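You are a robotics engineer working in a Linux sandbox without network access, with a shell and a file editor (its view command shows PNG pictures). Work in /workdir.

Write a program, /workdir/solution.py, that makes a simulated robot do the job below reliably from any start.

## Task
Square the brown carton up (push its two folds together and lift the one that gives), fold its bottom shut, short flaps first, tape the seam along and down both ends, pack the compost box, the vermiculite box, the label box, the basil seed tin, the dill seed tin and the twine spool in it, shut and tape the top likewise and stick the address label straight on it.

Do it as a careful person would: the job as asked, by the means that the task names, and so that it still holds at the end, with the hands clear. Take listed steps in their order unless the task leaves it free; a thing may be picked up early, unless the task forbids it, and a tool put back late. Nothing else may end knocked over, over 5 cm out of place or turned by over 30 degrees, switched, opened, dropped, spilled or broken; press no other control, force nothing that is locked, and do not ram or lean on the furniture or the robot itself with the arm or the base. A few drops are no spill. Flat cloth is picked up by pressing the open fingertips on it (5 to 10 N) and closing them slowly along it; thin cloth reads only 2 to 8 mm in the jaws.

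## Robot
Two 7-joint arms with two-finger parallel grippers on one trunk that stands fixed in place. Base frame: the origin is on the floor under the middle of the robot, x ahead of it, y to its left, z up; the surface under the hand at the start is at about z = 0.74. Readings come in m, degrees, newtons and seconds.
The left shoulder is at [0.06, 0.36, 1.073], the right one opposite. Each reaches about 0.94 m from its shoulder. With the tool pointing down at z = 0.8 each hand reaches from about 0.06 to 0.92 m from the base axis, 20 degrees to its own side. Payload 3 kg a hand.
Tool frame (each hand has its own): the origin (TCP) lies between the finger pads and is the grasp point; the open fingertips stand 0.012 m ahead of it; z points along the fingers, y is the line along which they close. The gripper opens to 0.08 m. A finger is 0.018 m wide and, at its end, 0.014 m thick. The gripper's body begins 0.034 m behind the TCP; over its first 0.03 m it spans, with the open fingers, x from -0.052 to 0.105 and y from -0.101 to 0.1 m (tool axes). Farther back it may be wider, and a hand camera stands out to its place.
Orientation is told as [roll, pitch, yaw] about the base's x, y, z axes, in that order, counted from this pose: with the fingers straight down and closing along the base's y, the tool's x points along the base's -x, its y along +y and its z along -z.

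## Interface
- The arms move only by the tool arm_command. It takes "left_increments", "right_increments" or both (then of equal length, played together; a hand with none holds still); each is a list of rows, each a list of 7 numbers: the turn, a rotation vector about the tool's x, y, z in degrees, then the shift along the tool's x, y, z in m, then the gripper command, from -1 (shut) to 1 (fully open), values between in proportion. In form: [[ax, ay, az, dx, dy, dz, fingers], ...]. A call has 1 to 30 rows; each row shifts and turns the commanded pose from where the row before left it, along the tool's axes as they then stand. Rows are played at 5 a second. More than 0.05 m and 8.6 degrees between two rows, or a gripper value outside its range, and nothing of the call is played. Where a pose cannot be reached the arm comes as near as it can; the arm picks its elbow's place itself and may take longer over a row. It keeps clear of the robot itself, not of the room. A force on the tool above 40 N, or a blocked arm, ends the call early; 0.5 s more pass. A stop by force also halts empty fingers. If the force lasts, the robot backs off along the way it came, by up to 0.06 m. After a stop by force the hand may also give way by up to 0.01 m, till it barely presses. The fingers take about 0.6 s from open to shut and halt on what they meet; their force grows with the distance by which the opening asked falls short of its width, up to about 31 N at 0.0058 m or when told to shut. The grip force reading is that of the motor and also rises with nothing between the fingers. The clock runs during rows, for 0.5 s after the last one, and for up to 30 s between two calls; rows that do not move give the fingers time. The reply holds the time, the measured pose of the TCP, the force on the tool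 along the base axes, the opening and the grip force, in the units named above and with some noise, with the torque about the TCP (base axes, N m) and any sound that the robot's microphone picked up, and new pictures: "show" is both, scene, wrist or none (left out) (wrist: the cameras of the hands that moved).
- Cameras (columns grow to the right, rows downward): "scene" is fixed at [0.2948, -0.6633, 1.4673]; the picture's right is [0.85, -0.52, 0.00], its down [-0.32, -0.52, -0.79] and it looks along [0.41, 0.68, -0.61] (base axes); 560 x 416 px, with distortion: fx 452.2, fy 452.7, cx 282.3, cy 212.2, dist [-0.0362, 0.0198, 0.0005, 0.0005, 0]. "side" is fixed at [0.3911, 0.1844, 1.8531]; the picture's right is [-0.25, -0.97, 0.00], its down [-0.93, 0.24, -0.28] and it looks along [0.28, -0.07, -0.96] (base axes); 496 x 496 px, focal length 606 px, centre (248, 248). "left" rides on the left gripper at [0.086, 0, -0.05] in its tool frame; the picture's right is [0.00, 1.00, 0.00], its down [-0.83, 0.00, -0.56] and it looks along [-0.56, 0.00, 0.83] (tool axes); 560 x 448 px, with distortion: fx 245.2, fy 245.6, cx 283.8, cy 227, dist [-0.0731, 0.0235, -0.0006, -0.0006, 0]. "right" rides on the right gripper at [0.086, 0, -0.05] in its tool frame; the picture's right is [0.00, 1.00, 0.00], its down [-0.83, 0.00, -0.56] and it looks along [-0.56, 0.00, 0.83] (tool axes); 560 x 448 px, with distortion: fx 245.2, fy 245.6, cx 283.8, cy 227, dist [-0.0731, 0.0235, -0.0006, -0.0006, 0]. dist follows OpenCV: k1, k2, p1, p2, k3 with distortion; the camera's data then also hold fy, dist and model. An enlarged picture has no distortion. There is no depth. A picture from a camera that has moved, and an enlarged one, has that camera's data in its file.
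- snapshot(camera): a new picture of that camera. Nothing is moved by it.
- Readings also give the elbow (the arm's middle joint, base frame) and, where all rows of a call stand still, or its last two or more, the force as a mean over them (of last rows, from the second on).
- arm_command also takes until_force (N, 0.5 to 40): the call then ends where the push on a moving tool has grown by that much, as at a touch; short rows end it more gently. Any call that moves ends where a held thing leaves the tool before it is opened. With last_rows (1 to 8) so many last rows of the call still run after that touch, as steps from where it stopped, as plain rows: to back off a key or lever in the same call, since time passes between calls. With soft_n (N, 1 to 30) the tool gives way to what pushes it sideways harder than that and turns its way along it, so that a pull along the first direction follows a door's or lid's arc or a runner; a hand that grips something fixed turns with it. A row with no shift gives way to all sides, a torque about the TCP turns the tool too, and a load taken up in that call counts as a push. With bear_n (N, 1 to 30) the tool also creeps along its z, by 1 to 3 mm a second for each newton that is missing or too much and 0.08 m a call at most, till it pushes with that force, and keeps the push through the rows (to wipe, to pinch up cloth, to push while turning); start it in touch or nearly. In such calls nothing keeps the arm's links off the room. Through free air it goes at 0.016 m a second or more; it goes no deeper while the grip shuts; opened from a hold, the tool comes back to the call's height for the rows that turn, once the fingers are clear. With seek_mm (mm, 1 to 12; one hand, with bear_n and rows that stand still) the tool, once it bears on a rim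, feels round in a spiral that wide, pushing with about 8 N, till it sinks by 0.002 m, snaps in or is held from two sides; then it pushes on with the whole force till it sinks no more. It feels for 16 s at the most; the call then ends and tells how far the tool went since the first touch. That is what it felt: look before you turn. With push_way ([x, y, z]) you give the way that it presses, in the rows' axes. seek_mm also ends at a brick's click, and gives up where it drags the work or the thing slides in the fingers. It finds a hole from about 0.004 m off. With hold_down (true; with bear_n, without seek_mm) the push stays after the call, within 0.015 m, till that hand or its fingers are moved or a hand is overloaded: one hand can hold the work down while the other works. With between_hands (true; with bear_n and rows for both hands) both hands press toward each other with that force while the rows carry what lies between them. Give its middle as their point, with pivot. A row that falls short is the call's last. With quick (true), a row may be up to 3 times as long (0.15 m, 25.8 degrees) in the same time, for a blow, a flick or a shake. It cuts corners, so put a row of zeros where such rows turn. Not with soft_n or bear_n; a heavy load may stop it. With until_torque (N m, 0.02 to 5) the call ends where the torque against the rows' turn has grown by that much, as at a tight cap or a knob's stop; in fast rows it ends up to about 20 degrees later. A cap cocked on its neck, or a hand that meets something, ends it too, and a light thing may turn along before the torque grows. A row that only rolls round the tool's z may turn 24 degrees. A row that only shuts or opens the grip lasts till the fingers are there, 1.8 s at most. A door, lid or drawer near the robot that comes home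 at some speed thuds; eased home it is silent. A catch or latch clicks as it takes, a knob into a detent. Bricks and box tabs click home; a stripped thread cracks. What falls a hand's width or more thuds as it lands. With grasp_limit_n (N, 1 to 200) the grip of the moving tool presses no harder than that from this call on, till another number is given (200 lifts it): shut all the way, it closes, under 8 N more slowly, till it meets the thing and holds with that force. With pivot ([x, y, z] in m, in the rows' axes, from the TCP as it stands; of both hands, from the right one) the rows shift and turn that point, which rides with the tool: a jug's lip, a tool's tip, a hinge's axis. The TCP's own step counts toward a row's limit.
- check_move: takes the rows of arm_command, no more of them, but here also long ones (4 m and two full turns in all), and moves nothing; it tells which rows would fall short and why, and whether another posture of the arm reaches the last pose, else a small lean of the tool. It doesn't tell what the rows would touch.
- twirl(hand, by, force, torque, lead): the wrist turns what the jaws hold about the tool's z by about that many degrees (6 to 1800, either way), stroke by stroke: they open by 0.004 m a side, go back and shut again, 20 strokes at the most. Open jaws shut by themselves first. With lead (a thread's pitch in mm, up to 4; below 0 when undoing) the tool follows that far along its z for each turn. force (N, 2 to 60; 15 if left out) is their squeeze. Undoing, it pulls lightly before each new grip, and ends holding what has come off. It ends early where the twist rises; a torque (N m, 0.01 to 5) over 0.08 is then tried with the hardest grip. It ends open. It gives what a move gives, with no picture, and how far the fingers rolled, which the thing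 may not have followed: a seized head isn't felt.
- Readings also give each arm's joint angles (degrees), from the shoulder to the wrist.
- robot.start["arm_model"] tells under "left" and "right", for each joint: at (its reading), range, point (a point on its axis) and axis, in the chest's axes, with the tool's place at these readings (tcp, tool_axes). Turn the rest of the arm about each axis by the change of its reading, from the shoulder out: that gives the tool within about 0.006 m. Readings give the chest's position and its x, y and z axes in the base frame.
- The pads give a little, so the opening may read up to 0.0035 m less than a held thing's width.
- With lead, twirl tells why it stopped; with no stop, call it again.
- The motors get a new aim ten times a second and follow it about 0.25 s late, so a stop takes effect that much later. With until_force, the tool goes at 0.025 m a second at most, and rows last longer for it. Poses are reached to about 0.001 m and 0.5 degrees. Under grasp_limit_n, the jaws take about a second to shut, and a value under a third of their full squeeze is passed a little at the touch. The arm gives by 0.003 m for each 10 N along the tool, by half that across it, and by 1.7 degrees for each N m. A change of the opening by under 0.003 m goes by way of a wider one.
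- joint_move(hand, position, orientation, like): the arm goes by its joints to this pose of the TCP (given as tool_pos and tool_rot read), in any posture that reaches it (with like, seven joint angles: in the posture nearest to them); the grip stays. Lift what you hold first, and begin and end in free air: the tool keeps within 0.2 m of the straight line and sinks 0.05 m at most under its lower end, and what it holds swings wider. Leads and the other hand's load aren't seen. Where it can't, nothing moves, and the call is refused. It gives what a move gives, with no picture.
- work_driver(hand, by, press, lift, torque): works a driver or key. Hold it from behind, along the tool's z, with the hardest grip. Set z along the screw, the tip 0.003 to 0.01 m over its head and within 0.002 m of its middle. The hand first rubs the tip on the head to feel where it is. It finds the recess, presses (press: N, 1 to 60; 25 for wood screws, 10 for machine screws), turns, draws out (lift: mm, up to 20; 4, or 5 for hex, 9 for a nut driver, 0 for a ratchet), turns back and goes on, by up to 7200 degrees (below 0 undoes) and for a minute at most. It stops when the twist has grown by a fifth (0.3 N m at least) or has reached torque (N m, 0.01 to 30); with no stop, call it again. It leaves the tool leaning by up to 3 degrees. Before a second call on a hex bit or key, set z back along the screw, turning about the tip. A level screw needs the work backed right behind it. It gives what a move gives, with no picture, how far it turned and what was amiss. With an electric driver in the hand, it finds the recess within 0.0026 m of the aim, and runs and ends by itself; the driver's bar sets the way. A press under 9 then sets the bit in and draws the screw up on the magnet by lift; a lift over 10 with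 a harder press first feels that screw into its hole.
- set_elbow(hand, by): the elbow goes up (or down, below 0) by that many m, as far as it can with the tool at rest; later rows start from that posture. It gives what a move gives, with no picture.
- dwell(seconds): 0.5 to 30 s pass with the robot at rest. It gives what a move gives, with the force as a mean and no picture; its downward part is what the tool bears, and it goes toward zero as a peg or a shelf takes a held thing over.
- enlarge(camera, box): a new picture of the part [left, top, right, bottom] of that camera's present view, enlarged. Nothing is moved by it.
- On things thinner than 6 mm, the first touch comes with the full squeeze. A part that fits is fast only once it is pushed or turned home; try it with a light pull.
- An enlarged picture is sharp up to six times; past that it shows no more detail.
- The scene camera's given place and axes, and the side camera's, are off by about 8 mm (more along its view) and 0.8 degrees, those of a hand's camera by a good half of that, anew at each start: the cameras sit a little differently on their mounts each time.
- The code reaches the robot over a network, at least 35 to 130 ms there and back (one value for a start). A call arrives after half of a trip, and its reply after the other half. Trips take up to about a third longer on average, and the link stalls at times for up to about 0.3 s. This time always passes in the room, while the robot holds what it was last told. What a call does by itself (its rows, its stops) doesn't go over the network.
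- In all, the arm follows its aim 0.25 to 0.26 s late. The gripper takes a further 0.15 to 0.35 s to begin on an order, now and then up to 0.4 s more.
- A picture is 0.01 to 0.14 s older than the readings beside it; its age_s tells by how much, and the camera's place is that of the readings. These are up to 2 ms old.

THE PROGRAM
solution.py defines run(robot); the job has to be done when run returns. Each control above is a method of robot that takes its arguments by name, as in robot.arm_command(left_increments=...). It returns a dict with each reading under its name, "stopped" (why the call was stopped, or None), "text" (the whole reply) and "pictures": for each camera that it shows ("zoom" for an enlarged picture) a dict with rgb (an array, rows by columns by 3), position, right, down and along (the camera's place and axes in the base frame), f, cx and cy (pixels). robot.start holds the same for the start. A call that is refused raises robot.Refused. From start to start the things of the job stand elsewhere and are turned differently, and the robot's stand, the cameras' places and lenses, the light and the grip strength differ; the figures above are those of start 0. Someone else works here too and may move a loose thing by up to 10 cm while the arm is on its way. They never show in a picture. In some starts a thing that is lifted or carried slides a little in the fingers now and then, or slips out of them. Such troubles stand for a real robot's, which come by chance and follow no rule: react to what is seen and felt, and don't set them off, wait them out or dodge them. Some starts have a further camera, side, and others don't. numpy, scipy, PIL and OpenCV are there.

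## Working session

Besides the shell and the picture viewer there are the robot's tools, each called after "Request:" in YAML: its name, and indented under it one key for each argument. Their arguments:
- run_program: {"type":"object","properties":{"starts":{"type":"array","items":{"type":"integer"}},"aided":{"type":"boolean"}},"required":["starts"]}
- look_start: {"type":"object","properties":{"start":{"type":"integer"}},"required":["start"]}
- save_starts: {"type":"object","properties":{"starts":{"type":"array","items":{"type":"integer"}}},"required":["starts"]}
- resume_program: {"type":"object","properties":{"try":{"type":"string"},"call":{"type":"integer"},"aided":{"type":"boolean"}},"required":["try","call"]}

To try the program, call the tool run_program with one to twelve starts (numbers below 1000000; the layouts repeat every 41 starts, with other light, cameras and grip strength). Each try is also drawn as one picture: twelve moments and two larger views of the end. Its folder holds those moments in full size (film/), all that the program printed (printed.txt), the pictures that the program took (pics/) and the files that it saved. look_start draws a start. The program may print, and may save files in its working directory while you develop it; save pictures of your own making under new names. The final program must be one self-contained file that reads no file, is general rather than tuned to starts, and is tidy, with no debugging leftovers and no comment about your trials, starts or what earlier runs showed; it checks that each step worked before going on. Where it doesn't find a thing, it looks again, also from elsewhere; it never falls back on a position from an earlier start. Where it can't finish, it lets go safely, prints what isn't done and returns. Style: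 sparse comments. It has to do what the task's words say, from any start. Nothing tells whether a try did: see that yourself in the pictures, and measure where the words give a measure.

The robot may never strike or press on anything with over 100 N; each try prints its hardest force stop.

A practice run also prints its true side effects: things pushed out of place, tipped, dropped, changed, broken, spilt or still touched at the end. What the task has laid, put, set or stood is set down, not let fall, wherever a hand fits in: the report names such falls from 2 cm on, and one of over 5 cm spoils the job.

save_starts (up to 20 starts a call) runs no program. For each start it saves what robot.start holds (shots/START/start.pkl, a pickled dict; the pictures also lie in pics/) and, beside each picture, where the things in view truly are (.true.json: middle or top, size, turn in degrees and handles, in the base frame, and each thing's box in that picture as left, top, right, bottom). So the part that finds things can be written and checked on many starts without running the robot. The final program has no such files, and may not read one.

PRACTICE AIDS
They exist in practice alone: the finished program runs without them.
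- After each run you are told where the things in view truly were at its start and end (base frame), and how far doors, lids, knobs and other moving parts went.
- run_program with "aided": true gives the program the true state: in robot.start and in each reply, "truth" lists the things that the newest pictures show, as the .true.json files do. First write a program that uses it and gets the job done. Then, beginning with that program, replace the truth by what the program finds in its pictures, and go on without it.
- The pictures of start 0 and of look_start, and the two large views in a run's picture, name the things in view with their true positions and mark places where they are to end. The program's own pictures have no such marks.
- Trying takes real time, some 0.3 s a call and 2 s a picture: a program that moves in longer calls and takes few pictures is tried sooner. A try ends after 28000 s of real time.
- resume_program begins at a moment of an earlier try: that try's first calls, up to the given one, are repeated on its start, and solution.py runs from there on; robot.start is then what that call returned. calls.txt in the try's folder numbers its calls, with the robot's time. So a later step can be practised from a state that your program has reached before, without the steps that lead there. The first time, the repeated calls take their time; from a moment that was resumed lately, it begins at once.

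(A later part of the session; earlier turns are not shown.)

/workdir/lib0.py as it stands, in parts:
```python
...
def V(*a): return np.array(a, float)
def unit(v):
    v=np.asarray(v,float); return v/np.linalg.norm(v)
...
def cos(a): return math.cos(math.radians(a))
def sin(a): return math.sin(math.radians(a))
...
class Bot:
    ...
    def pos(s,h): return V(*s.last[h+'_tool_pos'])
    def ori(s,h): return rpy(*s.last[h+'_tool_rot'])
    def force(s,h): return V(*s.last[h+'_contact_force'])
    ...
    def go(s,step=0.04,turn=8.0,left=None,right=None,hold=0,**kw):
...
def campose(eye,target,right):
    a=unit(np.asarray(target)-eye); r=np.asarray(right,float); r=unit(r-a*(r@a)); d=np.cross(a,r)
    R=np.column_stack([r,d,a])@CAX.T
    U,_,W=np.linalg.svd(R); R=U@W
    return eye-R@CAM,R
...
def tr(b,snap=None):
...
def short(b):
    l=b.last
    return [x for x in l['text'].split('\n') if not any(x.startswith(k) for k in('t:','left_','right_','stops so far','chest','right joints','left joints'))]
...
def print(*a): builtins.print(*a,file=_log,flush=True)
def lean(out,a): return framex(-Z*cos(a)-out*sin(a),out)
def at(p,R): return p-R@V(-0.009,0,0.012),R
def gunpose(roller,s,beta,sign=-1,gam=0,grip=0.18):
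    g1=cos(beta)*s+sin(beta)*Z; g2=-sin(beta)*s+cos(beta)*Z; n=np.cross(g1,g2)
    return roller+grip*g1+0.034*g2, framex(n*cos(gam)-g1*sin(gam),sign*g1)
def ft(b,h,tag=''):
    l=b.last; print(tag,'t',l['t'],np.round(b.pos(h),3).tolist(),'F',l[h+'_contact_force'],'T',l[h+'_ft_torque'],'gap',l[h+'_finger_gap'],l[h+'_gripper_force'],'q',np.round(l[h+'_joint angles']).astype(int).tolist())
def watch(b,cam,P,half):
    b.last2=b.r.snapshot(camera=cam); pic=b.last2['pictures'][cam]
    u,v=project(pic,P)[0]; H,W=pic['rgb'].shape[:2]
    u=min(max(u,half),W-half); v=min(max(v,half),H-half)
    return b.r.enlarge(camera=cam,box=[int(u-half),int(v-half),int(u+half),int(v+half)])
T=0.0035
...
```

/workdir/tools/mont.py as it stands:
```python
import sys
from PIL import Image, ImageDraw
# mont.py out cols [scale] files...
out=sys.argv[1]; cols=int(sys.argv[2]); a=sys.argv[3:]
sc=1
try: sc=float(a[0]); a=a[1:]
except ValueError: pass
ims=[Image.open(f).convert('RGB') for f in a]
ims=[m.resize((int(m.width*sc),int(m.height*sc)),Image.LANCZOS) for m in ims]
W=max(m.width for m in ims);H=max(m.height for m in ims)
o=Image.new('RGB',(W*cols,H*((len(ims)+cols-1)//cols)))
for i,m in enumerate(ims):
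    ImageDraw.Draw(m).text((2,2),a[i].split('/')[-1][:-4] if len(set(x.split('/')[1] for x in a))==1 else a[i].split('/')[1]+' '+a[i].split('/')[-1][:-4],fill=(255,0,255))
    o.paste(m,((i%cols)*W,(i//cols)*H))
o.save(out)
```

```bash
cd /workdir; d=$(ls -d runs/*|tail -1); cat $d/log.txt; tail -12 $d/calls.txt; ls $d/pics
```

```text
 t 261.1 | l [0.41, 0.073, 0.934] F[-2.2, 0.7, 13.9] g0.0786 | r [0.572, -0.385, 0.822] F[-0.6, -0.8, 0.2] g0.0601
at t 262.3 [0.572, -0.384, 0.772] F [-1.0, -0.4, -0.5] T [0.0, 0.01, 0.05] gap 0.0601 0.0 q [37, 35, -33, 130, -14, 26, -64]
grip t 264.8 [0.572, -0.384, 0.772] F [1.6, 0.1, 0.4] T [0.0, -0.02, 0.08] gap 0.0219 31.2 q [37, 35, -33, 130, -14, 26, -64]
up t 266.6 [0.571, -0.385, 0.872] F [-0.3, -0.7, -4.2] T [0.31, 0.09, 0.0] gap 0.0219 30.7 q [43, 20, -40, 132, -19, 38, -66]
   jm [84, -40, -74, 129, -33, 50, -31] [84, -41, -74, 129, -33, 50, -31] 271.4
   jm [91, -65, -82, 136, -66, 26, 8] [91, -63, -82, 136, -63, 24, 6] 273.2
   jm [96, -68, -88, 133, -98, 12, 44] [97, -69, -88, 133, -99, 13, 44] 274.9
near t 277.2 [0.586, -0.178, 1.036] F [-0.1, 0.3, -4.8] T [0.02, 0.01, 0.0] gap 0.0219 31.1 q [101, -80, -93, 138, -130, 22, 66]
[{'name': 'red tape gun', 'centre': [0.593, -0.182, 0.991], 'size': [0.307, 0.125, 0.058], 'yaw': 123.0, 'tilt': 91, 'foot_top_z': [0.827, 1.156], 'handles': [[0.596, -0.188, 1.086]]}]
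   ! ['heard: rip', "stopped in row 12 (right hand): the force on the tool changed by as much as was asked; the commanded pose now lies on the row's line, as far along as the tool got"]
touch t 280.4 [0.576, -0.164, 1.035] F [0.4, -0.3, -5.0] T [-0.11, -0.08, -0.04] gap 0.0219 31.0 q [102, -81, -92, 139, -132, 24, 68]
d 0.0005158764850656178
press t 282.3 [0.573, -0.161, 1.035] F [3.7, -4.3, -4.0] T [-0.65, -0.46, -0.03] gap 0.022 31.2 q [102, -81, -92, 140, -133, 26, 68]
   ! ['heard: rip']
wall t 285.1 [0.573, -0.16, 1.078] F [3.0, -3.7, -3.7] T [-0.62, -0.43, -0.01] gap 0.0221 30.8 q [101, -77, -86, 140, -125, 25, 66]
   ! ['heard: rip']
edge t 290.5 [0.566, -0.15, 1.098] F [0.8, -0.7, 4.4] T [0.39, 0.34, -0.03] gap 0.0219 31.6 q [102, -77, -84, 140, -121, 26, 67]
bear0.005 t 291.9 [0.565, -0.15, 1.098] F [-0.4, -0.6, 3.1] T [0.4, 0.27, 0.02] gap 0.0219 30.5 q [102, -77, -84, 140, -121, 26, 68]
[]
   ! ['heard: rip']
bear0.03 t 294.6 [0.551, -0.13, 1.098] F [0.8, 0.0, 3.3] T [0.39, 0.25, -0.01] gap 0.0219 30.9 q [103, -77, -83, 142, -124, 28, 71]
['heard: rip']
   ! ['heard: rip']
bear0.065 t 297.6 [0.531, -0.1, 1.098] F [-0.7, 0.3, -0.1] T [0.33, 0.3, 0.01] gap 0.0219 30.7 q [106, -78, -81, 144, -127, 33, 77]
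['heard: rip']
   truth C[0.398, -0.045, 0.866] yaw-55.0 tilt90 bbf=89.3 bw=90.2 fbf=89.3 lbf=89.7 ltf=-0.0 lw=89.8
126 285.1 s arm_command
127 286.4 s arm_command
128 287.4 s arm_command
129 288.4 s arm_command
130 289.5 s arm_command
131 290.5 s arm_command
132 291.9 s arm_command
133 294.6 s arm_command
134 297.6 s arm_command
135 297.7 s snapshot
136 297.9 s snapshot
137 298.0 s enlarge
146_zoom.json
146_zoom.png
157_scene.json
157_scene.png
158_zoom.json
158_zoom.png
171_side.json
171_side.png
172_scene.json
172_scene.png
173_zoom.json
173_zoom.png
```

```bash
cd /workdir; d=$(ls -d runs/*|tail -1); python3 tools/mont.py tmp/a.png 2 $d/pics/173_zoom.png $d/pics/171_side.png
```

```text
(no output)
```

View /workdir/tmp/a.png

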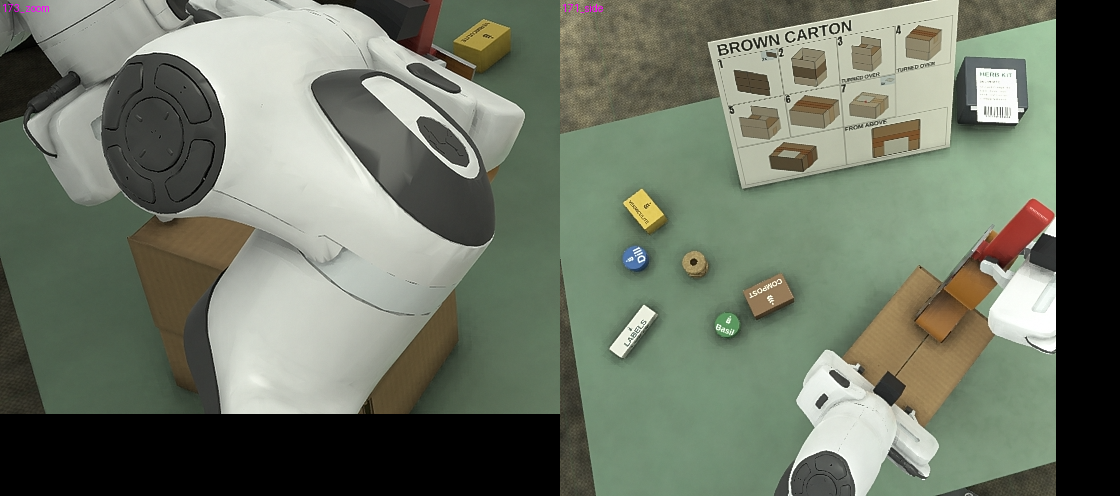

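```bash
cd /workdir; cat > exp.py <<'E'
def run(robot):
    b=Bot(robot); h='right'; gam=25
    O=V(0.461,-0.001,0.866); u=V(cos(-55),sin(-55),0); s=-u; n=np.cross(s,Z)
    G=lambda p,t: gunpose(p,s,90-t,-1,gam)
    top=O+0.0545*Z; E1=top-0.1085*s; E2=top+0.1085*s; t2=60
    def roller():
        R=b.ori(h); g1=-(R[:,0]*cos(gam)+R[:,2]*sin(gam)); nn=R[:,2]*cos(gam)-R[:,0]*sin(gam); g2=np.cross(nn,g1)
        r=b.pos(h)-0.18*g1-0.034*g2
        return np.round([(r-E2)@s,(r-E2)@n,(r-E2)[2],math.degrees(math.atan2(g1@s,g1[2]))],4).tolist()
    def rep(tag): print(tag,b.last['t'],'roller',roller(),'Fs,n,z',np.round([b.force(h)@s,b.force(h)@n,b.force(h)[2]+3.9],1),'Tn',round(V(*b.last[h+'_ft_torque'])@n,2),np.round(b.last[h+'_joint angles']).astype(int).tolist())
    rep('start')
    w=b.cmd[h][1].T@-Z
    b.go(right=[(None,None)],hold=10,bear_n=6,push_way=w.tolist()); rep('bear')
    b.go(left=[(b.cmd['left'][0]+0.02*Z,None)],step=0.005); tr(b,'side'); rep('let go')
    R=lean(n,35); H=top+0.068*n+0.0*s
    b.go(left=[(b.cmd['left'][0]+0.06*Z+0.05*s,None),(at(H+0.06*Z+0.08*n+0.15*s,R)[0],lean(unit(n+s),35)),at(H+0.05*Z+0.04*n,R),at(H+0.01*Z,R)]); ft(b,'left','over')
    b.go(left=[at(H-0.01*Z,R)],until_force=3,step=0.003); ft(b,'left','touch')
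    b.go(left=[(b.cmd['left'][0]-0.005*Z,None)],hold=2); ft(b,'left','press'); tr(b,'side')
    for dd,t in ((0.09,-8),(0.12,2),(0.15,14),(0.18,26),(0.21,38)):
        z=roller()[2]; w=b.cmd[h][1].T@-Z
        b.go(right=[G(E1+dd*s+z*Z,t)],step=0.006,turn=2,hold=3,bear_n=6,push_way=w.tolist()); rep(f'top{dd}')
    tr(b,'side')
    for ds,dz,t in ((0.002,0.011,45),(0.008,0.008,52),(0.0115,0.001,60),(0.0105,-0.008,65),(0.008,-0.012,65),(0.007,-0.03,65),(0.007,-0.05,65)):
        b.go(right=[G(E2+ds*s+dz*Z,t)],step=0.006,turn=2,hold=2); rep(f'E2 {ds} {dz}')
    tr(b,'side')
E
cat lib0.py exp.py > solution.py
```

```text
(no output)
```

Request:
resume_program:
  try: "runs/029_start0"
  call: 134
  aided: true

```text
start 0: the program ran to its end; ended at 339 s after 21 calls; force stops 0; side effects: kit carton back is still touched; kit carton back bottom is still touched; kit gun is still touched; picture: runs/030_start0/film.png
truly, at the start (base frame, m): brown carton middle [0.634, 0.004, 0.742], turned -86.0 degrees; compost box middle [0.635, 0.193, 0.76], turned 109.0 degrees; brown carton inside top [0.589, 0.001, 0.818], turned -86.0 degrees; vermiculite box middle [0.852, 0.389, 0.758], turned -154.0 degrees; label box middle [0.634, 0.453, 0.75], turned -50.0 degrees; basil seed tin middle [0.6, 0.285, 0.752], turned -125.0 degrees; dill seed tin middle [0.766, 0.424, 0.752], turned 13.0 degrees; twine spool middle [0.725, 0.318, 0.76], turned -132.0 degrees; address label middle [0.89, -0.315, 0.815], turned -108.0 degrees; brown carton back wall middle [0.644, -0.146, 0.751], turned to 178.0 degrees (shut 90.0, open 0.0); brown carton back bottom flap middle [0.555, -0.151, 0.751], turned to 0.0 degrees (shut 90.0, open 0.0); brown carton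 right wall middle [0.646, -0.176, 0.744], turned to 2.0 degrees (shut 90.0, open 0.0); brown carton right bottom flap middle [0.561, -0.181, 0.744], turned to -0.0 degrees (shut 90.0, open 0.0); brown carton back top flap middle [0.732, -0.14, 0.751], turned to 0.0 degrees (shut 90.0, open 0.0); brown carton right top flap middle [0.73, -0.17, 0.744], turned to -0.0 degrees (shut 90.0, open 0.0); brown carton front bottom flap middle [0.545, -0.002, 0.742], turned to 0.0 degrees (shut 90.0, open 0.0)
truly, at the end (base frame, m): brown carton middle [0.399, -0.065, 0.866], turned -50.0 degrees; compost box middle [0.632, 0.201, 0.76], turned 101.0 degrees; brown carton inside top [0.458, -0.016, 0.911], turned -50.0 degrees; vermiculite box middle [0.852, 0.389, 0.758], turned -154.0 degrees; label box middle [0.634, 0.453, 0.75], turned -50.0 degrees; basil seed tin middle [0.6, 0.285, 0.752], turned -125.0 degrees; dill seed tin middle [0.766, 0.424, 0.752], turned 13.0 degrees; twine spool middle [0.725, 0.318, 0.76], turned -132.0 degrees; address label middle [0.89, -0.315, 0.815], turned -108.0 degrees; brown carton back bottom flap middle [0.487, 0.009, 0.918], turned to 89.3 degrees (shut 90.0, open 0.0); brown carton back wall middle [0.517, 0.034, 0.866], turned to 90.2 degrees (shut 90.0, open 0.0); red tape gun middle [0.338, 0.182, 0.974], turned -55.0 degrees; brown carton left bottom flap middle [0.413, 0.037, 0.913], turned to 89.7 degrees (shut 90.0, open 0.0); brown carton right bottom flap middle [0.502, -0.068, 0.913], turned to 89.7 degrees (shut 90.0, open 0.0); brown carton front bottom flap middle [0.428, -0.041, 0.918], turned to 89.3 degrees (shut 90.0, open 0.0); brown carton back top flap middle [0.517, 0.034, 0.778], turned to -0.1 degrees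 (shut 90.0, open 0.0)
truly, parts that move: brown carton back wall turns from 90 (shut) to 0 (open) degrees: 178 at the start, 90.2 to 178 on the way, 90.2 at the end; brown carton back bottom flap turns from 90 (shut) to 0 (open) degrees: 0 at the start, 0 to 90.3 on the way, 89.3 at the end; brown carton right wall turns from 90 (shut) to 0 (open) degrees: 2 at the start, 2 to 2 on the way, 2 at the end; brown carton right bottom flap turns from 90 (shut) to 0 (open) degrees: -0 at the start, -0 to 89.8 on the way, 89.7 at the end; brown carton back top flap turns from 90 (shut) to 0 (open) degrees: 0 at the start, -0.7 to 0 on the way, -0.1 at the end; brown carton right top flap turns from 90 (shut) to 0 (open) degrees: -0 at the start, -0 to -0 on the way, -0 at the end; brown carton front bottom flap turns from 90 (shut) to 0 (open) degrees: 0 at the start, 0 to 90.3 on the way, 89.3 at the end; brown carton left bottom flap turns from 90 (shut) to 0 (open) degrees: 89.8 at the start, 89.5 to 90 on the way, 89.7 at the end
```

```bash
cd /workdir; d=$(ls -d runs/*|tail -1); cat $d/log.txt; tail -3 $d/calls.txt; ls $d/pics
```

```text
start 297.6 roller [-0.1477, 0.0004, 0.0141, -16.1618] Fs,n,z [0.8 0.1 3.7] Tn 0.46 [106, -78, -81, 144, -127, 33, 77]
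bear 300.4 roller [-0.1482, 0.0001, 0.0141, -16.2375] Fs,n,z [-0.3  0.   6.8] Tn 0.49 [106, -78, -81, 144, -128, 33, 77]
   truth C[0.398, -0.045, 0.866] yaw-55.0 tilt90 bbf=89.3 bw=90.2 fbf=89.3 lbf=89.7 lw=89.8 rbf=89.7
let go 301.9 roller [-0.1482, 0.0001, 0.0141, -16.2375] Fs,n,z [-0.1  0.2  7.2] Tn 0.48 [106, -78, -81, 144, -128, 33, 77]
over t 305.9 [0.527, 0.048, 0.935] F [0.2, 1.4, -0.3] T [0.0, 0.02, -0.03] gap 0.0796 0.0 q [-39, 60, 77, 110, -27, 69, -96]
touch t 307.3 [0.528, 0.047, 0.929] F [-0.2, -0.4, -0.2] T [-0.01, 0.0, -0.02] gap 0.0796 0.1 q [-39, 61, 76, 110, -28, 69, -96]
press t 308.5 [0.529, 0.047, 0.928] F [0.4, 2.2, 9.8] T [0.05, 0.1, -0.05] gap 0.0799 0.0 q [-39, 61, 76, 110, -28, 69, -96]
   truth C[0.398, -0.045, 0.866] yaw-55.0 tilt90 bbf=89.3 bw=90.2 fbf=89.3 lbf=89.7 lw=89.8 rbf=89.7
   ! ['heard: rip, rip']
top0.09 311.5 roller [-0.123, -0.0009, 0.014, -9.0745] Fs,n,z [-0.5  0.4  7.4] Tn 0.45 [110, -73, -77, 146, -129, 40, 80]
   ! ['heard: rip']
top0.12 314.9 roller [-0.099, 0.0007, 0.0139, 2.5414] Fs,n,z [-0.8 -0.7  7.9] Tn 0.18 [117, -64, -71, 147, -128, 50, 82]
   ! ['heard: rip, rip']
top0.15 318.6 roller [-0.069, -0.0009, 0.0136, 14.7062] Fs,n,z [-0.4 -0.5  7.7] Tn -0.04 [126, -53, -68, 145, -124, 59, 82]
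   ! ['heard: rip']
top0.18 322.2 roller [-0.0367, -0.0, 0.0132, 25.8563] Fs,n,z [-0.5 -0.1  7.1] Tn -0.21 [138, -41, -69, 141, -119, 66, 82]
   ! ['heard: rip, rip']
top0.21 325.8 roller [-0.0081, -0.0005, 0.0129, 38.1824] Fs,n,z [ 1.1 -0.1  5.6] Tn -0.21 [154, -26, -78, 134, -112, 69, 79]
   truth C[0.397, -0.046, 0.866] yaw-55.0 tilt90 bbf=89.4 bw=90.2 fbf=89.4 lbf=89.7 lw=89.8 rbf=89.7
E2 0.002 0.011 328.3 roller [0.0044, 0.0001, 0.0082, 43.8817] Fs,n,z [1.2 0.4 0.9] Tn 0.36 [153, 9, -82, 129, -94, 46, 83]
E2 0.008 0.008 330.3 roller [0.009, 0.0004, 0.0062, 51.5301] Fs,n,z [ 0.   0.  -0.4] Tn 0.28 [145, 20, -73, 126, -88, 44, 78]
E2 0.0115 0.001 332.6 roller [0.0122, -0.0007, -0.0011, 59.6089] Fs,n,z [-0.5  0.  -1.3] Tn 0.28 [140, 28, -67, 123, -83, 44, 73]
E2 0.0105 -0.008 334.4 roller [0.0115, -0.0, -0.0111, 64.2479] Fs,n,z [-0.2  0.2  0.5] Tn 0.28 [138, 32, -64, 122, -81, 45, 72]
E2 0.008 -0.012 335.6 roller [0.0095, -0.0001, -0.0143, 64.4255] Fs,n,z [ 1.5  0.8 -0.2] Tn 0.42 [138, 33, -63, 122, -81, 45, 72]
E2 0.007 -0.03 337.5 roller [0.0077, 0.0006, -0.0322, 64.5567] Fs,n,z [-0.6  0.4  0.3] Tn 0.35 [136, 35, -62, 122, -82, 44, 74]
E2 0.007 -0.05 339.3 roller [0.0085, 0.0006, -0.0515, 64.6878] Fs,n,z [ 0.2 -1.  -0.2] Tn 0.28 [134, 38, -60, 121, -81, 44, 76]
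   truth C[0.399, -0.065, 0.866] yaw-50.0 tilt90 bbf=89.3 btf=-0.1 bw=90.2 fbf=89.3 lbf=89.7 rbf=89.7
153 337.5 s arm_command
154 339.3 s arm_command
155 339.4 s snapshot
175_side.json
175_side.png
179_side.json
179_side.png
186_side.json
186_side.png
195_side.json
195_side.png
```

```bash
cd /workdir
cat >> lib0.py <<'E'
def low(p,R): return p-R@V(0.009,0,0.012),R
E
python3 - <<'E'
s=open('exp.py').read()
s=s.replace("H=top+0.068*n","H=top+0.066*n").replace("(at(H","(low(H").replace(",at(H",",low(H").replace("[at(H","[low(H")
s=s.replace("(b.cmd['left'][0]-0.005*Z,None)],hold=2)","(b.cmd['left'][0]-0.001*Z,None)],hold=8,bear_n=16,push_way=(R.T@-Z).tolist())")
s=s.replace("rep(f'E2 {ds} {dz}')","rep(f'E2 {ds} {dz}'); print('    L',b.force('left'))")
open('exp.py','w').write(s)
E
cat lib0.py exp.py > solution.py
```

```text
(no output)
```

Request:
resume_program:
  try: "runs/029_start0"
  call: 134
  aided: true

```text
start 0: the program ran to its end; ended at 341 s after 21 calls; force stops 0; side effects: kit carton back bottom is still touched; kit gun is still touched; picture: runs/031_start0/film.png
truly, at the start (base frame, m): brown carton middle [0.634, 0.004, 0.742], turned -86.0 degrees; compost box middle [0.635, 0.193, 0.76], turned 109.0 degrees; brown carton inside top [0.589, 0.001, 0.818], turned -86.0 degrees; vermiculite box middle [0.852, 0.389, 0.758], turned -154.0 degrees; label box middle [0.634, 0.453, 0.75], turned -50.0 degrees; basil seed tin middle [0.6, 0.285, 0.752], turned -125.0 degrees; dill seed tin middle [0.766, 0.424, 0.752], turned 13.0 degrees; twine spool middle [0.725, 0.318, 0.76], turned -132.0 degrees; address label middle [0.89, -0.315, 0.815], turned -108.0 degrees; brown carton back wall middle [0.644,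 -0.146, 0.751], turned to 178.0 degrees (shut 90.0, open 0.0); brown carton back bottom flap middle [0.555, -0.151, 0.751], turned to 0.0 degrees (shut 90.0, open 0.0); brown carton right wall middle [0.646, -0.176, 0.744], turned to 2.0 degrees (shut 90.0, open 0.0); brown carton right bottom flap middle [0.561, -0.181, 0.744], turned to -0.0 degrees (shut 90.0, open 0.0); brown carton back top flap middle [0.732, -0.14, 0.751], turned to 0.0 degrees (shut 90.0, open 0.0); brown carton right top flap middle [0.73, -0.17, 0.744], turned to -0.0 degrees (shut 90.0, open 0.0); brown carton front bottom flap middle [0.545, -0.002, 0.742], turned to 0.0 degrees (shut 90.0, open 0.0)
truly, at the end (base frame, m): brown carton middle [0.399, -0.046, 0.866], turned -55.0 degrees; compost box middle [0.632, 0.201, 0.76], turned 101.0 degrees; brown carton inside top [0.462, -0.002, 0.911], turned -55.0 degrees; vermiculite box middle [0.852, 0.389, 0.758], turned -154.0 degrees; label box middle [0.634, 0.453, 0.75], turned -50.0 degrees; basil seed tin middle [0.6, 0.285, 0.752], turned -125.0 degrees; dill seed tin middle [0.766, 0.424, 0.752], turned 13.0 degrees; twine spool middle [0.725, 0.318, 0.76], turned -132.0 degrees; address label middle [0.89, -0.315, 0.815], turned -108.0 degrees; brown carton back bottom flap middle [0.494, 0.02, 0.917], turned to 89.5 degrees (shut 90.0, open 0.0); brown carton back wall middle [0.525, 0.042, 0.866], turned to 90.3 degrees (shut 90.0, open 0.0); red tape gun middle [0.336, 0.183, 0.975], turned -55.0 degrees; brown carton left bottom flap middle [0.423, 0.054, 0.913], turned to 89.7 degrees (shut 90.0, open 0.0); brown carton right bottom flap middle [0.502, -0.058, 0.913], turned to 89.7 degrees (shut 90.0, open 0.0); brown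 carton front bottom flap middle [0.431, -0.024, 0.918], turned to 89.3 degrees (shut 90.0, open 0.0); brown carton left wall middle [0.401, 0.086, 0.866], turned to 89.7 degrees (shut 90.0, open 0.0)
truly, parts that move: brown carton back wall turns from 90 (shut) to 0 (open) degrees: 178 at the start, 90.2 to 178 on the way, 90.3 at the end; brown carton back bottom flap turns from 90 (shut) to 0 (open) degrees: 0 at the start, 0 to 89.5 on the way, 89.5 at the end; brown carton right wall turns from 90 (shut) to 0 (open) degrees: 2 at the start, 2 to 2 on the way, 2 at the end; brown carton right bottom flap turns from 90 (shut) to 0 (open) degrees: -0 at the start, -0 to 89.7 on the way, 89.7 at the end; brown carton back top flap turns from 90 (shut) to 0 (open) degrees: 0 at the start, 0 to 0 on the way, 0 at the end; brown carton right top flap turns from 90 (shut) to 0 (open) degrees: -0 at the start, -0 to -0 on the way, -0 at the end; brown carton front bottom flap turns from 90 (shut) to 0 (open) degrees: 0 at the start, 0 to 89.4 on the way, 89.3 at the end; brown carton left bottom flap turns from 90 (shut) to 0 (open) degrees: 89.7 at the start, 89.7 to 89.7 on the way, 89.7 at the end
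```

```bash
cd /workdir; d=$(ls -d runs/*|tail -1); cat $d/log.txt; tail -3 $d/calls.txt; ls $d/pics
```

```text
start 297.6 roller [-0.1477, 0.0004, 0.0141, -16.1618] Fs,n,z [0.8 0.1 3.7] Tn 0.46 [106, -78, -81, 144, -127, 33, 77]
bear 300.4 roller [-0.1482, 0.0001, 0.0141, -16.2375] Fs,n,z [-0.3  0.   6.8] Tn 0.49 [106, -78, -81, 144, -128, 33, 77]
   truth C[0.398, -0.045, 0.866] yaw-55.0 tilt90 bbf=89.3 bw=90.2 fbf=89.3 lbf=89.7 lw=89.8 rbf=89.7
let go 301.9 roller [-0.1482, 0.0001, 0.0141, -16.2375] Fs,n,z [-0.1  0.   7.2] Tn 0.47 [106, -78, -81, 144, -128, 33, 77]
over t 305.9 [0.514, 0.038, 0.946] F [0.2, 1.5, -0.2] T [0.0, 0.01, -0.03] gap 0.0796 0.0 q [-40, 59, 78, 112, -26, 68, -95]
touch t 307.8 [0.514, 0.037, 0.934] F [0.9, 0.1, 0.1] T [-0.02, -0.02, 0.03] gap 0.0796 0.1 q [-39, 60, 77, 112, -27, 67, -95]
press t 310.2 [0.514, 0.038, 0.934] F [-2.3, 2.1, 14.6] T [0.04, 0.03, -0.01] gap 0.0796 0.1 q [-39, 60, 77, 112, -27, 67, -95]
   truth C[0.399, -0.045, 0.866] yaw-55.0 tilt90 bbf=89.3 bw=90.2 fbf=89.3 lbf=89.7 lw=89.8 rbf=89.7
   ! ['heard: rip, rip']
top0.09 313.2 roller [-0.1231, -0.0013, 0.014, -9.0217] Fs,n,z [-0.3  0.5  6.4] Tn 0.43 [110, -73, -77, 146, -129, 40, 80]
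   ! ['heard: rip']
top0.12 316.6 roller [-0.0988, -0.0006, 0.014, 2.5602] Fs,n,z [-1.3  0.6  6.8] Tn 0.14 [117, -64, -71, 147, -128, 50, 81]
   ! ['heard: rip, rip']
top0.15 320.2 roller [-0.0687, 0.0003, 0.0139, 14.4315] Fs,n,z [-0.5 -0.2  7.7] Tn -0.05 [126, -54, -68, 145, -125, 59, 82]
   ! ['heard: rip']
top0.18 323.9 roller [-0.0379, 0.0006, 0.0135, 26.1885] Fs,n,z [1.2 0.9 6.6] Tn -0.14 [138, -41, -69, 141, -119, 66, 81]
   ! ['heard: rip, rip']
top0.21 327.5 roller [-0.0074, -0.0003, 0.0129, 38.1494] Fs,n,z [1.1 0.4 6.7] Tn -0.21 [155, -26, -79, 134, -112, 70, 79]
   truth C[0.399, -0.045, 0.866] yaw-55.0 tilt90 bbf=89.4 bw=90.3 fbf=89.4 lbf=89.7 lw=89.7 rbf=89.7
E2 0.002 0.011 330.0 roller [0.0047, -0.0008, 0.0093, 43.9184] Fs,n,z [-0.5  0.7  0.8] Tn 0.26 [152, 8, -82, 129, -94, 46, 82]
    L [-1.5  0.5 16.1]
E2 0.008 0.008 332.0 roller [0.0089, 0.0004, 0.0072, 51.4892] Fs,n,z [-0.4  0.4 -0.2] Tn 0.26 [145, 19, -74, 126, -88, 44, 78]
    L [-1.2  3.2 16.3]
E2 0.0115 0.001 334.2 roller [0.0138, -0.0008, -0.0008, 59.3065] Fs,n,z [-0.8 -0.7  0.7] Tn 0.31 [140, 27, -67, 123, -83, 44, 73]
    L [-0.4  1.9 15.8]
E2 0.0105 -0.008 336.1 roller [0.014, -0.0017, -0.0106, 63.9899] Fs,n,z [2.7 0.  0. ] Tn 0.56 [138, 32, -63, 122, -81, 45, 71]
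    L [ 0.5  2.  15.7]
   ! ['heard: rip']
E2 0.008 -0.012 337.3 roller [0.0135, -0.0021, -0.016, 63.639] Fs,n,z [5.2 0.4 0.2] Tn 0.72 [138, 32, -63, 122, -81, 45, 72]
    L [-1.7  0.8 15.8]
   ! ['heard: rip']
E2 0.007 -0.03 339.1 roller [0.0131, -0.0016, -0.0336, 63.5081] Fs,n,z [ 4.8 -1.   0.3] Tn 0.77 [136, 34, -62, 122, -81, 44, 74]
    L [ 0.   1.4 14.7]
   ! ['heard: rip']
E2 0.007 -0.05 341.0 roller [0.0129, -0.0012, -0.0528, 63.7277] Fs,n,z [ 2.9 -0.4  0.7] Tn 0.69 [135, 38, -61, 121, -80, 43, 76]
    L [-0.4 -0.2 15.7]
   truth C[0.399, -0.046, 0.866] yaw-55.0 tilt90 bbf=89.5 bw=90.3 fbf=89.3 lbf=89.7 lw=89.7 rbf=89.7
153 339.1 s arm_command
154 341.0 s arm_command
155 341.1 s snapshot
175_side.json
175_side.png
180_side.json
180_side.png
187_side.json
187_side.png
195_side.json
195_side.png
```

```bash
cd /workdir; cp exp.py tmp/exp_tape2.py; python3 - <<'E'
s=open('exp.py').read()
s=s[:s.index("    rep('start')")]+'''    rep('start')
    for ds,dz,t in ((0.016,-0.053,63),(0.018,-0.07,55),(0.019,-0.082,48),(0.019,-0.082,40),(0.019,-0.082,34),(0.019,-0.082,28),(0.021,-0.082,22),(0.024,-0.083,15),(0.027,-0.086,8),(0.04,-0.09,5)):
        b.go(right=[G(E2+ds*s+dz*Z,t)],step=0.006,turn=2,hold=2); rep(f'E2 {ds} {dz}')
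        if 'snap' in b.last['text'] or ('heard' in b.last['text'] and 'rip' not in b.last['text']): break
    b.go(right=[G(E2+0.06*s-0.07*Z,t)],step=0.006,turn=2,hold=2); rep('off')
    b.go(right=[G(E2+0.07*s+0.06*Z,t),G(top+0.1*Z-0.1*n,0),G(E1+0.1*Z-0.1*n-0.1*s,-15)],step=0.02,hold=2); rep('off')
    b.go(left=[(b.cmd['left'][0]+0.1*Z,None),campose(E2+0.2*s+0.16*Z,E2,np.cross(-s,Z))],step=0.03,show='both')
    watch(b,'left',E2,120); watch(b,'side',top,100); watch(b,'scene',top,100)
'''
open('exp.py','w').write(s)
E
cat lib0.py exp.py > solution.py
```

```text
(no output)
```

Request:
resume_program:
  try: "runs/031_start0"
  call: 154
  aided: true

```text
start 0: the program ran to its end; ended at 374 s after 20 calls; force stops 0; side effects: kit gun is still touched; picture: runs/032_start0/film.png
truly, at the start (base frame, m): brown carton middle [0.634, 0.004, 0.742], turned -86.0 degrees; compost box middle [0.635, 0.193, 0.76], turned 109.0 degrees; brown carton inside top [0.589, 0.001, 0.818], turned -86.0 degrees; vermiculite box middle [0.852, 0.389, 0.758], turned -154.0 degrees; label box middle [0.634, 0.453, 0.75], turned -50.0 degrees; basil seed tin middle [0.6, 0.285, 0.752], turned -125.0 degrees; dill seed tin middle [0.766, 0.424, 0.752], turned 13.0 degrees; twine spool middle [0.725, 0.318, 0.76], turned -132.0 degrees; address label middle [0.89, -0.315, 0.815], turned -108.0 degrees; brown carton back wall middle [0.644, -0.146, 0.751], turned to 178.0 degrees (shut 90.0, open 0.0); brown carton back bottom flap middle [0.555, -0.151, 0.751], turned to 0.0 degrees (shut 90.0, open 0.0); brown carton right wall middle [0.646, -0.176, 0.744], turned to 2.0 degrees (shut 90.0, open 0.0); brown carton right bottom flap middle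 [0.561, -0.181, 0.744], turned to -0.0 degrees (shut 90.0, open 0.0); brown carton back top flap middle [0.732, -0.14, 0.751], turned to 0.0 degrees (shut 90.0, open 0.0); brown carton right top flap middle [0.73, -0.17, 0.744], turned to -0.0 degrees (shut 90.0, open 0.0); brown carton front bottom flap middle [0.545, -0.002, 0.742], turned to 0.0 degrees (shut 90.0, open 0.0)
truly, at the end (base frame, m): brown carton middle [0.429, -0.075, 0.866], turned -47.0 degrees; compost box middle [0.632, 0.201, 0.76], turned 101.0 degrees; brown carton inside top [0.486, -0.023, 0.911], turned -47.0 degrees; vermiculite box middle [0.852, 0.389, 0.758], turned -154.0 degrees; label box middle [0.634, 0.453, 0.75], turned -50.0 degrees; basil seed tin middle [0.6, 0.285, 0.752], turned -125.0 degrees; dill seed tin middle [0.766, 0.424, 0.752], turned 13.0 degrees; twine spool middle [0.725, 0.318, 0.76], turned -132.0 degrees; address label middle [0.89, -0.315, 0.815], turned -108.0 degrees; red tape gun middle [0.555, -0.297, 1.157], turned 111.0 degrees; brown carton left bottom flap middle [0.439, 0.027, 0.913], turned to 89.7 degrees (shut 90.0, open 0.0); brown carton left wall middle [0.414, 0.055, 0.866], turned to 89.8 degrees (shut 90.0, open 0.0); brown carton back bottom flap middle [0.514, 0.003, 0.917], turned to 89.5 degrees (shut 90.0, open 0.0); brown carton front bottom flap middle [0.457, -0.049, 0.918], turned to 89.3 degrees (shut 90.0, open 0.0); brown carton back wall middle [0.543, 0.028, 0.866], turned to 90.2 degrees (shut 90.0, open 0.0); brown carton left top flap middle [0.414, 0.055, 0.782], turned to -0.0 degrees (shut 90.0, open 0.0)
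truly, parts that move: brown carton back wall turns from 90 (shut) to 0 (open) degrees: 178 at the start, 90.2 to 178 on the way, 90.2 at the end; brown carton back bottom flap turns from 90 (shut) to 0 (open) degrees: 0 at the start, 0 to 89.5 on the way, 89.5 at the end; brown carton right wall turns from 90 (shut) to 0 (open) degrees: 2 at the start, 2 to 2 on the way, 2 at the end; brown carton right bottom flap turns from 90 (shut) to 0 (open) degrees: -0 at the start, -0 to 89.7 on the way, 89.7 at the end; brown carton back top flap turns from 90 (shut) to 0 (open) degrees: 0 at the start, 0 to 0 on the way, 0 at the end; brown carton right top flap turns from 90 (shut) to 0 (open) degrees: -0 at the start, -0 to -0 on the way, -0 at the end; brown carton front bottom flap turns from 90 (shut) to 0 (open) degrees: 0 at the start, 0 to 89.4 on the way, 89.3 at the end; brown carton left bottom flap turns from 90 (shut) to 0 (open) degrees: 89.7 at the start, 89.7 to 89.7 on the way, 89.7 at the end
```

```bash
cd /workdir; d=$(ls -d runs/*|tail -1); cat $d/log.txt; tail -3 $d/calls.txt; python3 tools/mont.py tmp/a.png 3 $(ls $d/pics/*zoom.png | tail -3)
```

```text
start 341.0 roller [0.0127, -0.0011, -0.053, 63.7277] Fs,n,z [ 4.   0.  -0.5] Tn 0.7 [135, 38, -61, 121, -80, 43, 76]
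E2 0.016 -0.053 342.2 roller [0.0131, 0.0015, -0.0521, 63.6727] Fs,n,z [ 0.5  0.1 -0.9] Tn 0.26 [135, 38, -61, 121, -81, 43, 77]
E2 0.018 -0.07 344.1 roller [0.0141, 0.0008, -0.0686, 55.874] Fs,n,z [-0.5 -0.5  0.2] Tn 0.27 [136, 34, -63, 124, -85, 39, 85]
E2 0.019 -0.082 345.9 roller [0.0152, -0.0001, -0.0806, 48.9737] Fs,n,z [-0.1 -0.7 -0.4] Tn 0.23 [136, 32, -65, 126, -88, 36, 92]
E2 0.019 -0.082 347.9 roller [0.0198, -0.0005, -0.0804, 40.3616] Fs,n,z [6.3 0.5 1.5] Tn 0.45 [138, 26, -70, 129, -94, 33, 100]
E2 0.019 -0.082 349.8 roller [0.0254, -0.0009, -0.0786, 33.9233] Fs,n,z [13.9  0.1  8.5] Tn 0.7 [140, 21, -73, 131, -99, 32, 106]
E2 0.019 -0.082 351.6 roller [0.0274, -0.0, -0.0769, 28.0578] Fs,n,z [17.8 -1.5 14.6] Tn 0.8 [138, 12, -72, 133, -108, 34, 111]
E2 0.021 -0.082 353.2 roller [0.0297, 0.0004, -0.0758, 21.8981] Fs,n,z [17.  -1.4 16.8] Tn 0.75 [134, 4, -70, 135, -114, 36, 116]
E2 0.024 -0.083 355.1 roller [0.0309, 0.0002, -0.0768, 15.2015] Fs,n,z [15.  -2.9 16.6] Tn 0.51 [145, -7, -83, 138, -122, 39, 119]
E2 0.027 -0.086 356.9 roller [0.0398, -0.0013, -0.0737, 7.3537] Fs,n,z [21. -3. 31.] Tn 0.7 [142, -23, -82, 140, -128, 45, 118]
E2 0.04 -0.09 358.4 roller [0.047, -0.0008, -0.0784, 5.6451] Fs,n,z [18.3 -4.2 33.8] Tn 0.05 [144, -28, -84, 141, -130, 48, 118]
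off 360.4 roller [0.0575, 0.0009, -0.0687, 5.4941] Fs,n,z [-0.1 -0.1 -0.2] Tn 0.12 [147, -35, -83, 140, -128, 55, 112]
   ! ['heard: snap']
   ! off right 0.0065
off 368.5 roller [-0.3181, -0.0992, 0.1054, -14.3153] Fs,n,z [-0.2  0.5 -0.5] Tn 0.01 [78, -83, -70, 147, -80, 30, 26]
   ! ['left hand out of reach, approached as far as the arm can: row 16 (row 16: joint 3, 4, 6 at its end (1 is at the shoulder); short by 0.009 m and 4.0 degrees)']
   ! off left 0.0999
172 373.6 s enlarge
173 373.8 s snapshot
174 373.9 s enlarge
```

View /workdir/tmp/a.png

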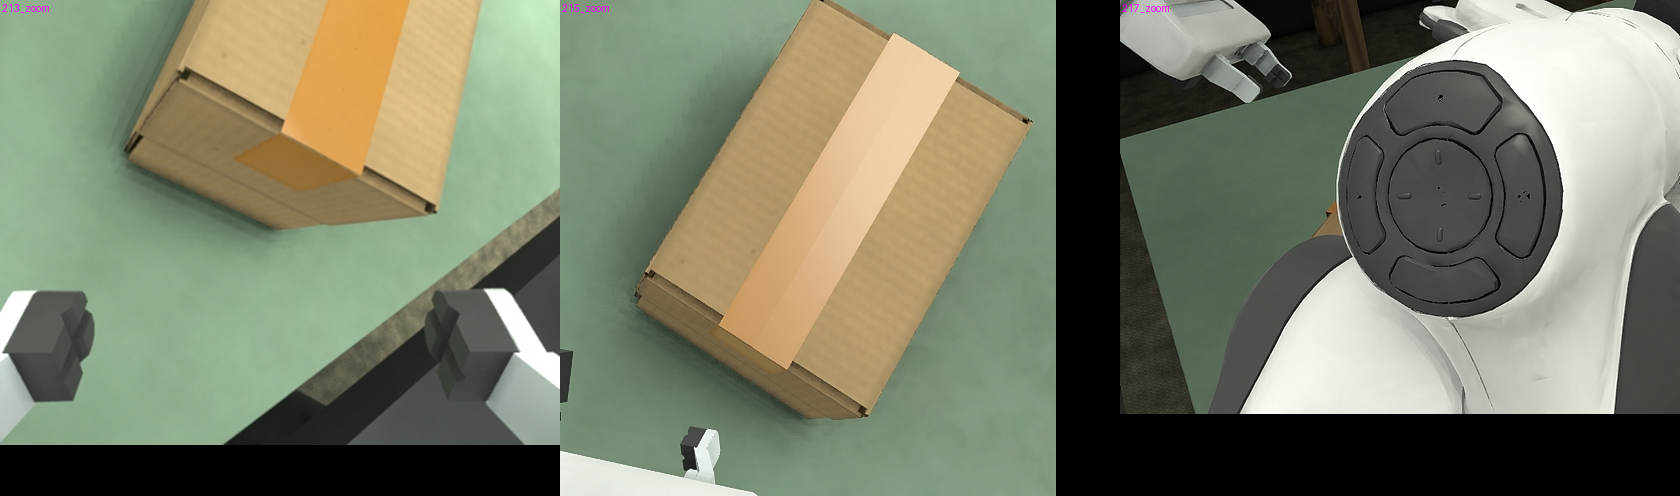

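```bash
cd /workdir
python3 - <<'E'
s=open('exp.py').read()
s=s[:s.index("    rep('start')")]+'''    rep('start')
    def odd(): return any('heard' in x and x.replace('rip','').replace(',','').strip()!='heard:' for x in short(b))
    b.go(right=[G(E2+0.0075*s-0.058*Z,64)],step=0.004); rep('down')
    b.go(right=[G(E2+0.0125*s-0.058*Z,55),G(E2+0.013*s-0.058*Z,45)],step=0.004,turn=2,hold=2); rep('45')
    B=E2+0.0*s-0.0325*Z
    for t in (41,37,33,28,22,15):
        r=B-(.011*sin(t)-.026*cos(t))*s-(.011*cos(t)+.026*sin(t))*Z
        b.go(right=[G(r,t)],step=0.006,turn=2,hold=2); rep(f't{t}')
        if odd(): break
    else:
        for d in (0.002,0.004):
            b.go(right=[G(r-d*s,t)],step=0.006,turn=2,hold=2); rep(f'in{d}')
            if odd(): break
    for k in range(1,8):
        b.go(right=[G(r+0.015*k*s,t)],step=0.006,turn=2,hold=2); rep(f'off{k}')
    b.go(right=[G(E2+0.12*s+0.08*Z,t),G(top+0.12*Z-0.1*n,0)],step=0.02,hold=2); rep('off')
    b.go(left=[(b.cmd['left'][0]+0.03*Z,None)],step=0.01)
    N=top+0.12*Z-0.1*n
    b.go(left=[(b.cmd['left'][0]+0.1*Z+0.1*n,None),campose(N+0.26*n+0.08*Z,N+0.02*Z,np.cross(-n,Z))],step=0.03,show='both')
    watch(b,'left',N+0.02*Z,70); watch(b,'side',E2,60)
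'''
open('exp.py','w').write(s)
E
cat lib0.py exp.py > solution.py
```

```text
(no output)
```

Request:
resume_program:
  try: "runs/031_start0"
  call: 154
  aided: true

```text
start 0: the program ran to its end; ended at 362 s after 17 calls; force stops 0; side effects: kit gun is still touched; picture: runs/033_start0/film.png
truly, at the start (base frame, m): brown carton middle [0.634, 0.004, 0.742], turned -86.0 degrees; compost box middle [0.635, 0.193, 0.76], turned 109.0 degrees; brown carton inside top [0.589, 0.001, 0.818], turned -86.0 degrees; vermiculite box middle [0.852, 0.389, 0.758], turned -154.0 degrees; label box middle [0.634, 0.453, 0.75], turned -50.0 degrees; basil seed tin middle [0.6, 0.285, 0.752], turned -125.0 degrees; dill seed tin middle [0.766, 0.424, 0.752], turned 13.0 degrees; twine spool middle [0.725, 0.318, 0.76], turned -132.0 degrees; address label middle [0.89, -0.315, 0.815], turned -108.0 degrees; brown carton back wall middle [0.644, -0.146, 0.751], turned to 178.0 degrees (shut 90.0, open 0.0); brown carton back bottom flap middle [0.555, -0.151, 0.751], turned to 0.0 degrees (shut 90.0, open 0.0); brown carton right wall middle [0.646, -0.176, 0.744], turned to 2.0 degrees (shut 90.0, open 0.0); brown carton right bottom flap middle [0.561, -0.181, 0.744], turned to -0.0 degrees (shut 90.0, open 0.0); brown carton back top flap middle [0.732, -0.14, 0.751], turned to 0.0 degrees (shut 90.0, open 0.0); brown carton right top flap middle [0.73, -0.17, 0.744], turned to -0.0 degrees (shut 90.0, open 0.0); brown carton front bottom flap middle [0.545, -0.002, 0.742], turned to 0.0 degrees (shut 90.0, open 0.0)
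truly, at the end (base frame, m): brown carton middle [0.4, -0.046, 0.866], turned -55.0 degrees; compost box middle [0.632, 0.201, 0.76], turned 101.0 degrees; brown carton inside top [0.462, -0.002, 0.911], turned -55.0 degrees; vermiculite box middle [0.852, 0.389, 0.758], turned -154.0 degrees; label box middle [0.634, 0.453, 0.75], turned -50.0 degrees; basil seed tin middle [0.6, 0.285, 0.752], turned -125.0 degrees; dill seed tin middle [0.766, 0.424, 0.752], turned 13.0 degrees; twine spool middle [0.725, 0.318, 0.76], turned -132.0 degrees; address label middle [0.89, -0.315, 0.815], turned -108.0 degrees; red tape gun middle [0.317, 0.209, 1.0], turned -54.0 degrees; brown carton back bottom flap middle [0.494, 0.02, 0.918], turned to 89.4 degrees (shut 90.0, open 0.0); brown carton back wall middle [0.526, 0.042, 0.866], turned to 90.2 degrees (shut 90.0, open 0.0); brown carton left bottom flap middle [0.423, 0.054, 0.913], turned to 89.7 degrees (shut 90.0, open 0.0); brown carton right bottom flap middle [0.502, -0.058, 0.913], turned to 89.7 degrees (shut 90.0, open 0.0); brown carton left wall middle [0.401, 0.085, 0.866], turned to 89.8 degrees (shut 90.0, open 0.0); brown carton front bottom flap middle [0.431, -0.024, 0.918], turned to 89.3 degrees (shut 90.0, open 0.0)
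truly, parts that move: brown carton back wall turns from 90 (shut) to 0 (open) degrees: 178 at the start, 90.2 to 178 on the way, 90.2 at the end; brown carton back bottom flap turns from 90 (shut) to 0 (open) degrees: 0 at the start, 0 to 89.5 on the way, 89.4 at the end; brown carton right wall turns from 90 (shut) to 0 (open) degrees: 2 at the start, 2 to 2 on the way, 2 at the end; brown carton right bottom flap turns from 90 (shut) to 0 (open) degrees: -0 at the start, -0 to 89.7 on the way, 89.7 at the end; brown carton back top flap turns from 90 (shut) to 0 (open) degrees: 0 at the start, 0 to 0 on the way, 0 at the end; brown carton right top flap turns from 90 (shut) to 0 (open) degrees: -0 at the start, -0 to -0 on the way, -0 at the end; brown carton front bottom flap turns from 90 (shut) to 0 (open) degrees: 0 at the start, 0 to 89.3 on the way, 89.3 at the end; brown carton left bottom flap turns from 90 (shut) to 0 (open) degrees: 89.7 at the start, 89.7 to 89.7 on the way, 89.7 at the end
```

```bash
cd /workdir; d=$(ls -d runs/*|tail -1); cat $d/log.txt; tail -3 $d/calls.txt; python3 tools/mont.py tmp/a.png 2 $(ls $d/pics/*zoom.png | tail -2)
```

```text
start 341.0 roller [0.0127, -0.0011, -0.053, 63.7277] Fs,n,z [ 4.   0.  -0.5] Tn 0.7 [135, 38, -61, 121, -80, 43, 76]
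down 342.0 roller [0.0099, 0.0004, -0.0597, 63.5039] Fs,n,z [ 6.5 -0.2  0.6] Tn 0.9 [135, 38, -61, 122, -82, 42, 78]
45 346.0 roller [0.0097, 0.0006, -0.0568, 45.8476] Fs,n,z [0.6 0.7 0.9] Tn 0.3 [140, 26, -70, 128, -91, 36, 92]
   ! ['heard: snap']
t41 347.7 roller [0.0099, 0.0005, -0.0568, 41.556] Fs,n,z [ 1.7 -0.   0.9] Tn 0.46 [141, 22, -73, 130, -95, 35, 96]
off1 349.3 roller [0.0236, 0.0011, -0.0563, 41.9274] Fs,n,z [ 0.8  0.2 -0.2] Tn 0.23 [140, 23, -71, 128, -92, 36, 94]
off2 350.9 roller [0.0391, 0.0007, -0.0561, 41.9274] Fs,n,z [ 0.6 -0.4  0. ] Tn 0.23 [139, 25, -69, 127, -89, 36, 92]
off3 352.6 roller [0.0539, 0.001, -0.057, 42.0097] Fs,n,z [ 0.2  0.4 -0.4] Tn 0.26 [138, 26, -67, 125, -87, 36, 91]
off4 354.2 roller [0.069, 0.0007, -0.0572, 42.0097] Fs,n,z [-0.2 -0.3 -0.1] Tn 0.24 [137, 27, -65, 123, -84, 37, 90]
off5 355.8 roller [0.0844, 0.0003, -0.0574, 41.9274] Fs,n,z [-0.5 -1.2 -0.2] Tn 0.25 [136, 28, -63, 121, -82, 37, 88]
   ! ['right hand out of reach, approached as far as the arm can: row 3 (row 3: the arm would meet the other arm; short by 0.005 m and 0.0 degrees)']
   ! off right 0.008
off6 357.1 roller [0.092, -0.0, -0.0575, 41.9279] Fs,n,z [0.1 0.7 0.2] Tn 0.25 [136, 29, -63, 120, -80, 37, 87]
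   ! ['right hand out of reach, approached as far as the arm can: row 1 (row 1: the arm would meet the other arm; short by 0.006 m and 0.0 degrees)']
   ! off right 0.0231
off7 357.9 roller [0.0918, 0.0003, -0.0575, 41.9274] Fs,n,z [-0.3 -0.2  0.3] Tn 0.23 [136, 29, -63, 120, -80, 37, 87]
   ! ['right hand out of reach, approached as far as the arm can: row 1 (row 1: the arm would meet the other arm; short by 0.017 m and 0.0 degrees)']
   ! off right 0.3983
off 358.7 roller [0.0918, 0.0003, -0.0575, 41.9274] Fs,n,z [-0.2 -0.8 -0.6] Tn 0.26 [136, 29, -63, 120, -80, 37, 87]
   ! ['left hand out of reach, approached as far as the arm can: row 6 (row 6: the arm would meet the other arm; short by 0.003 m and 7.0 degrees)']
   ! off left 0.0817
169 362.1 s enlarge
170 362.2 s snapshot
171 362.4 s enlarge
```

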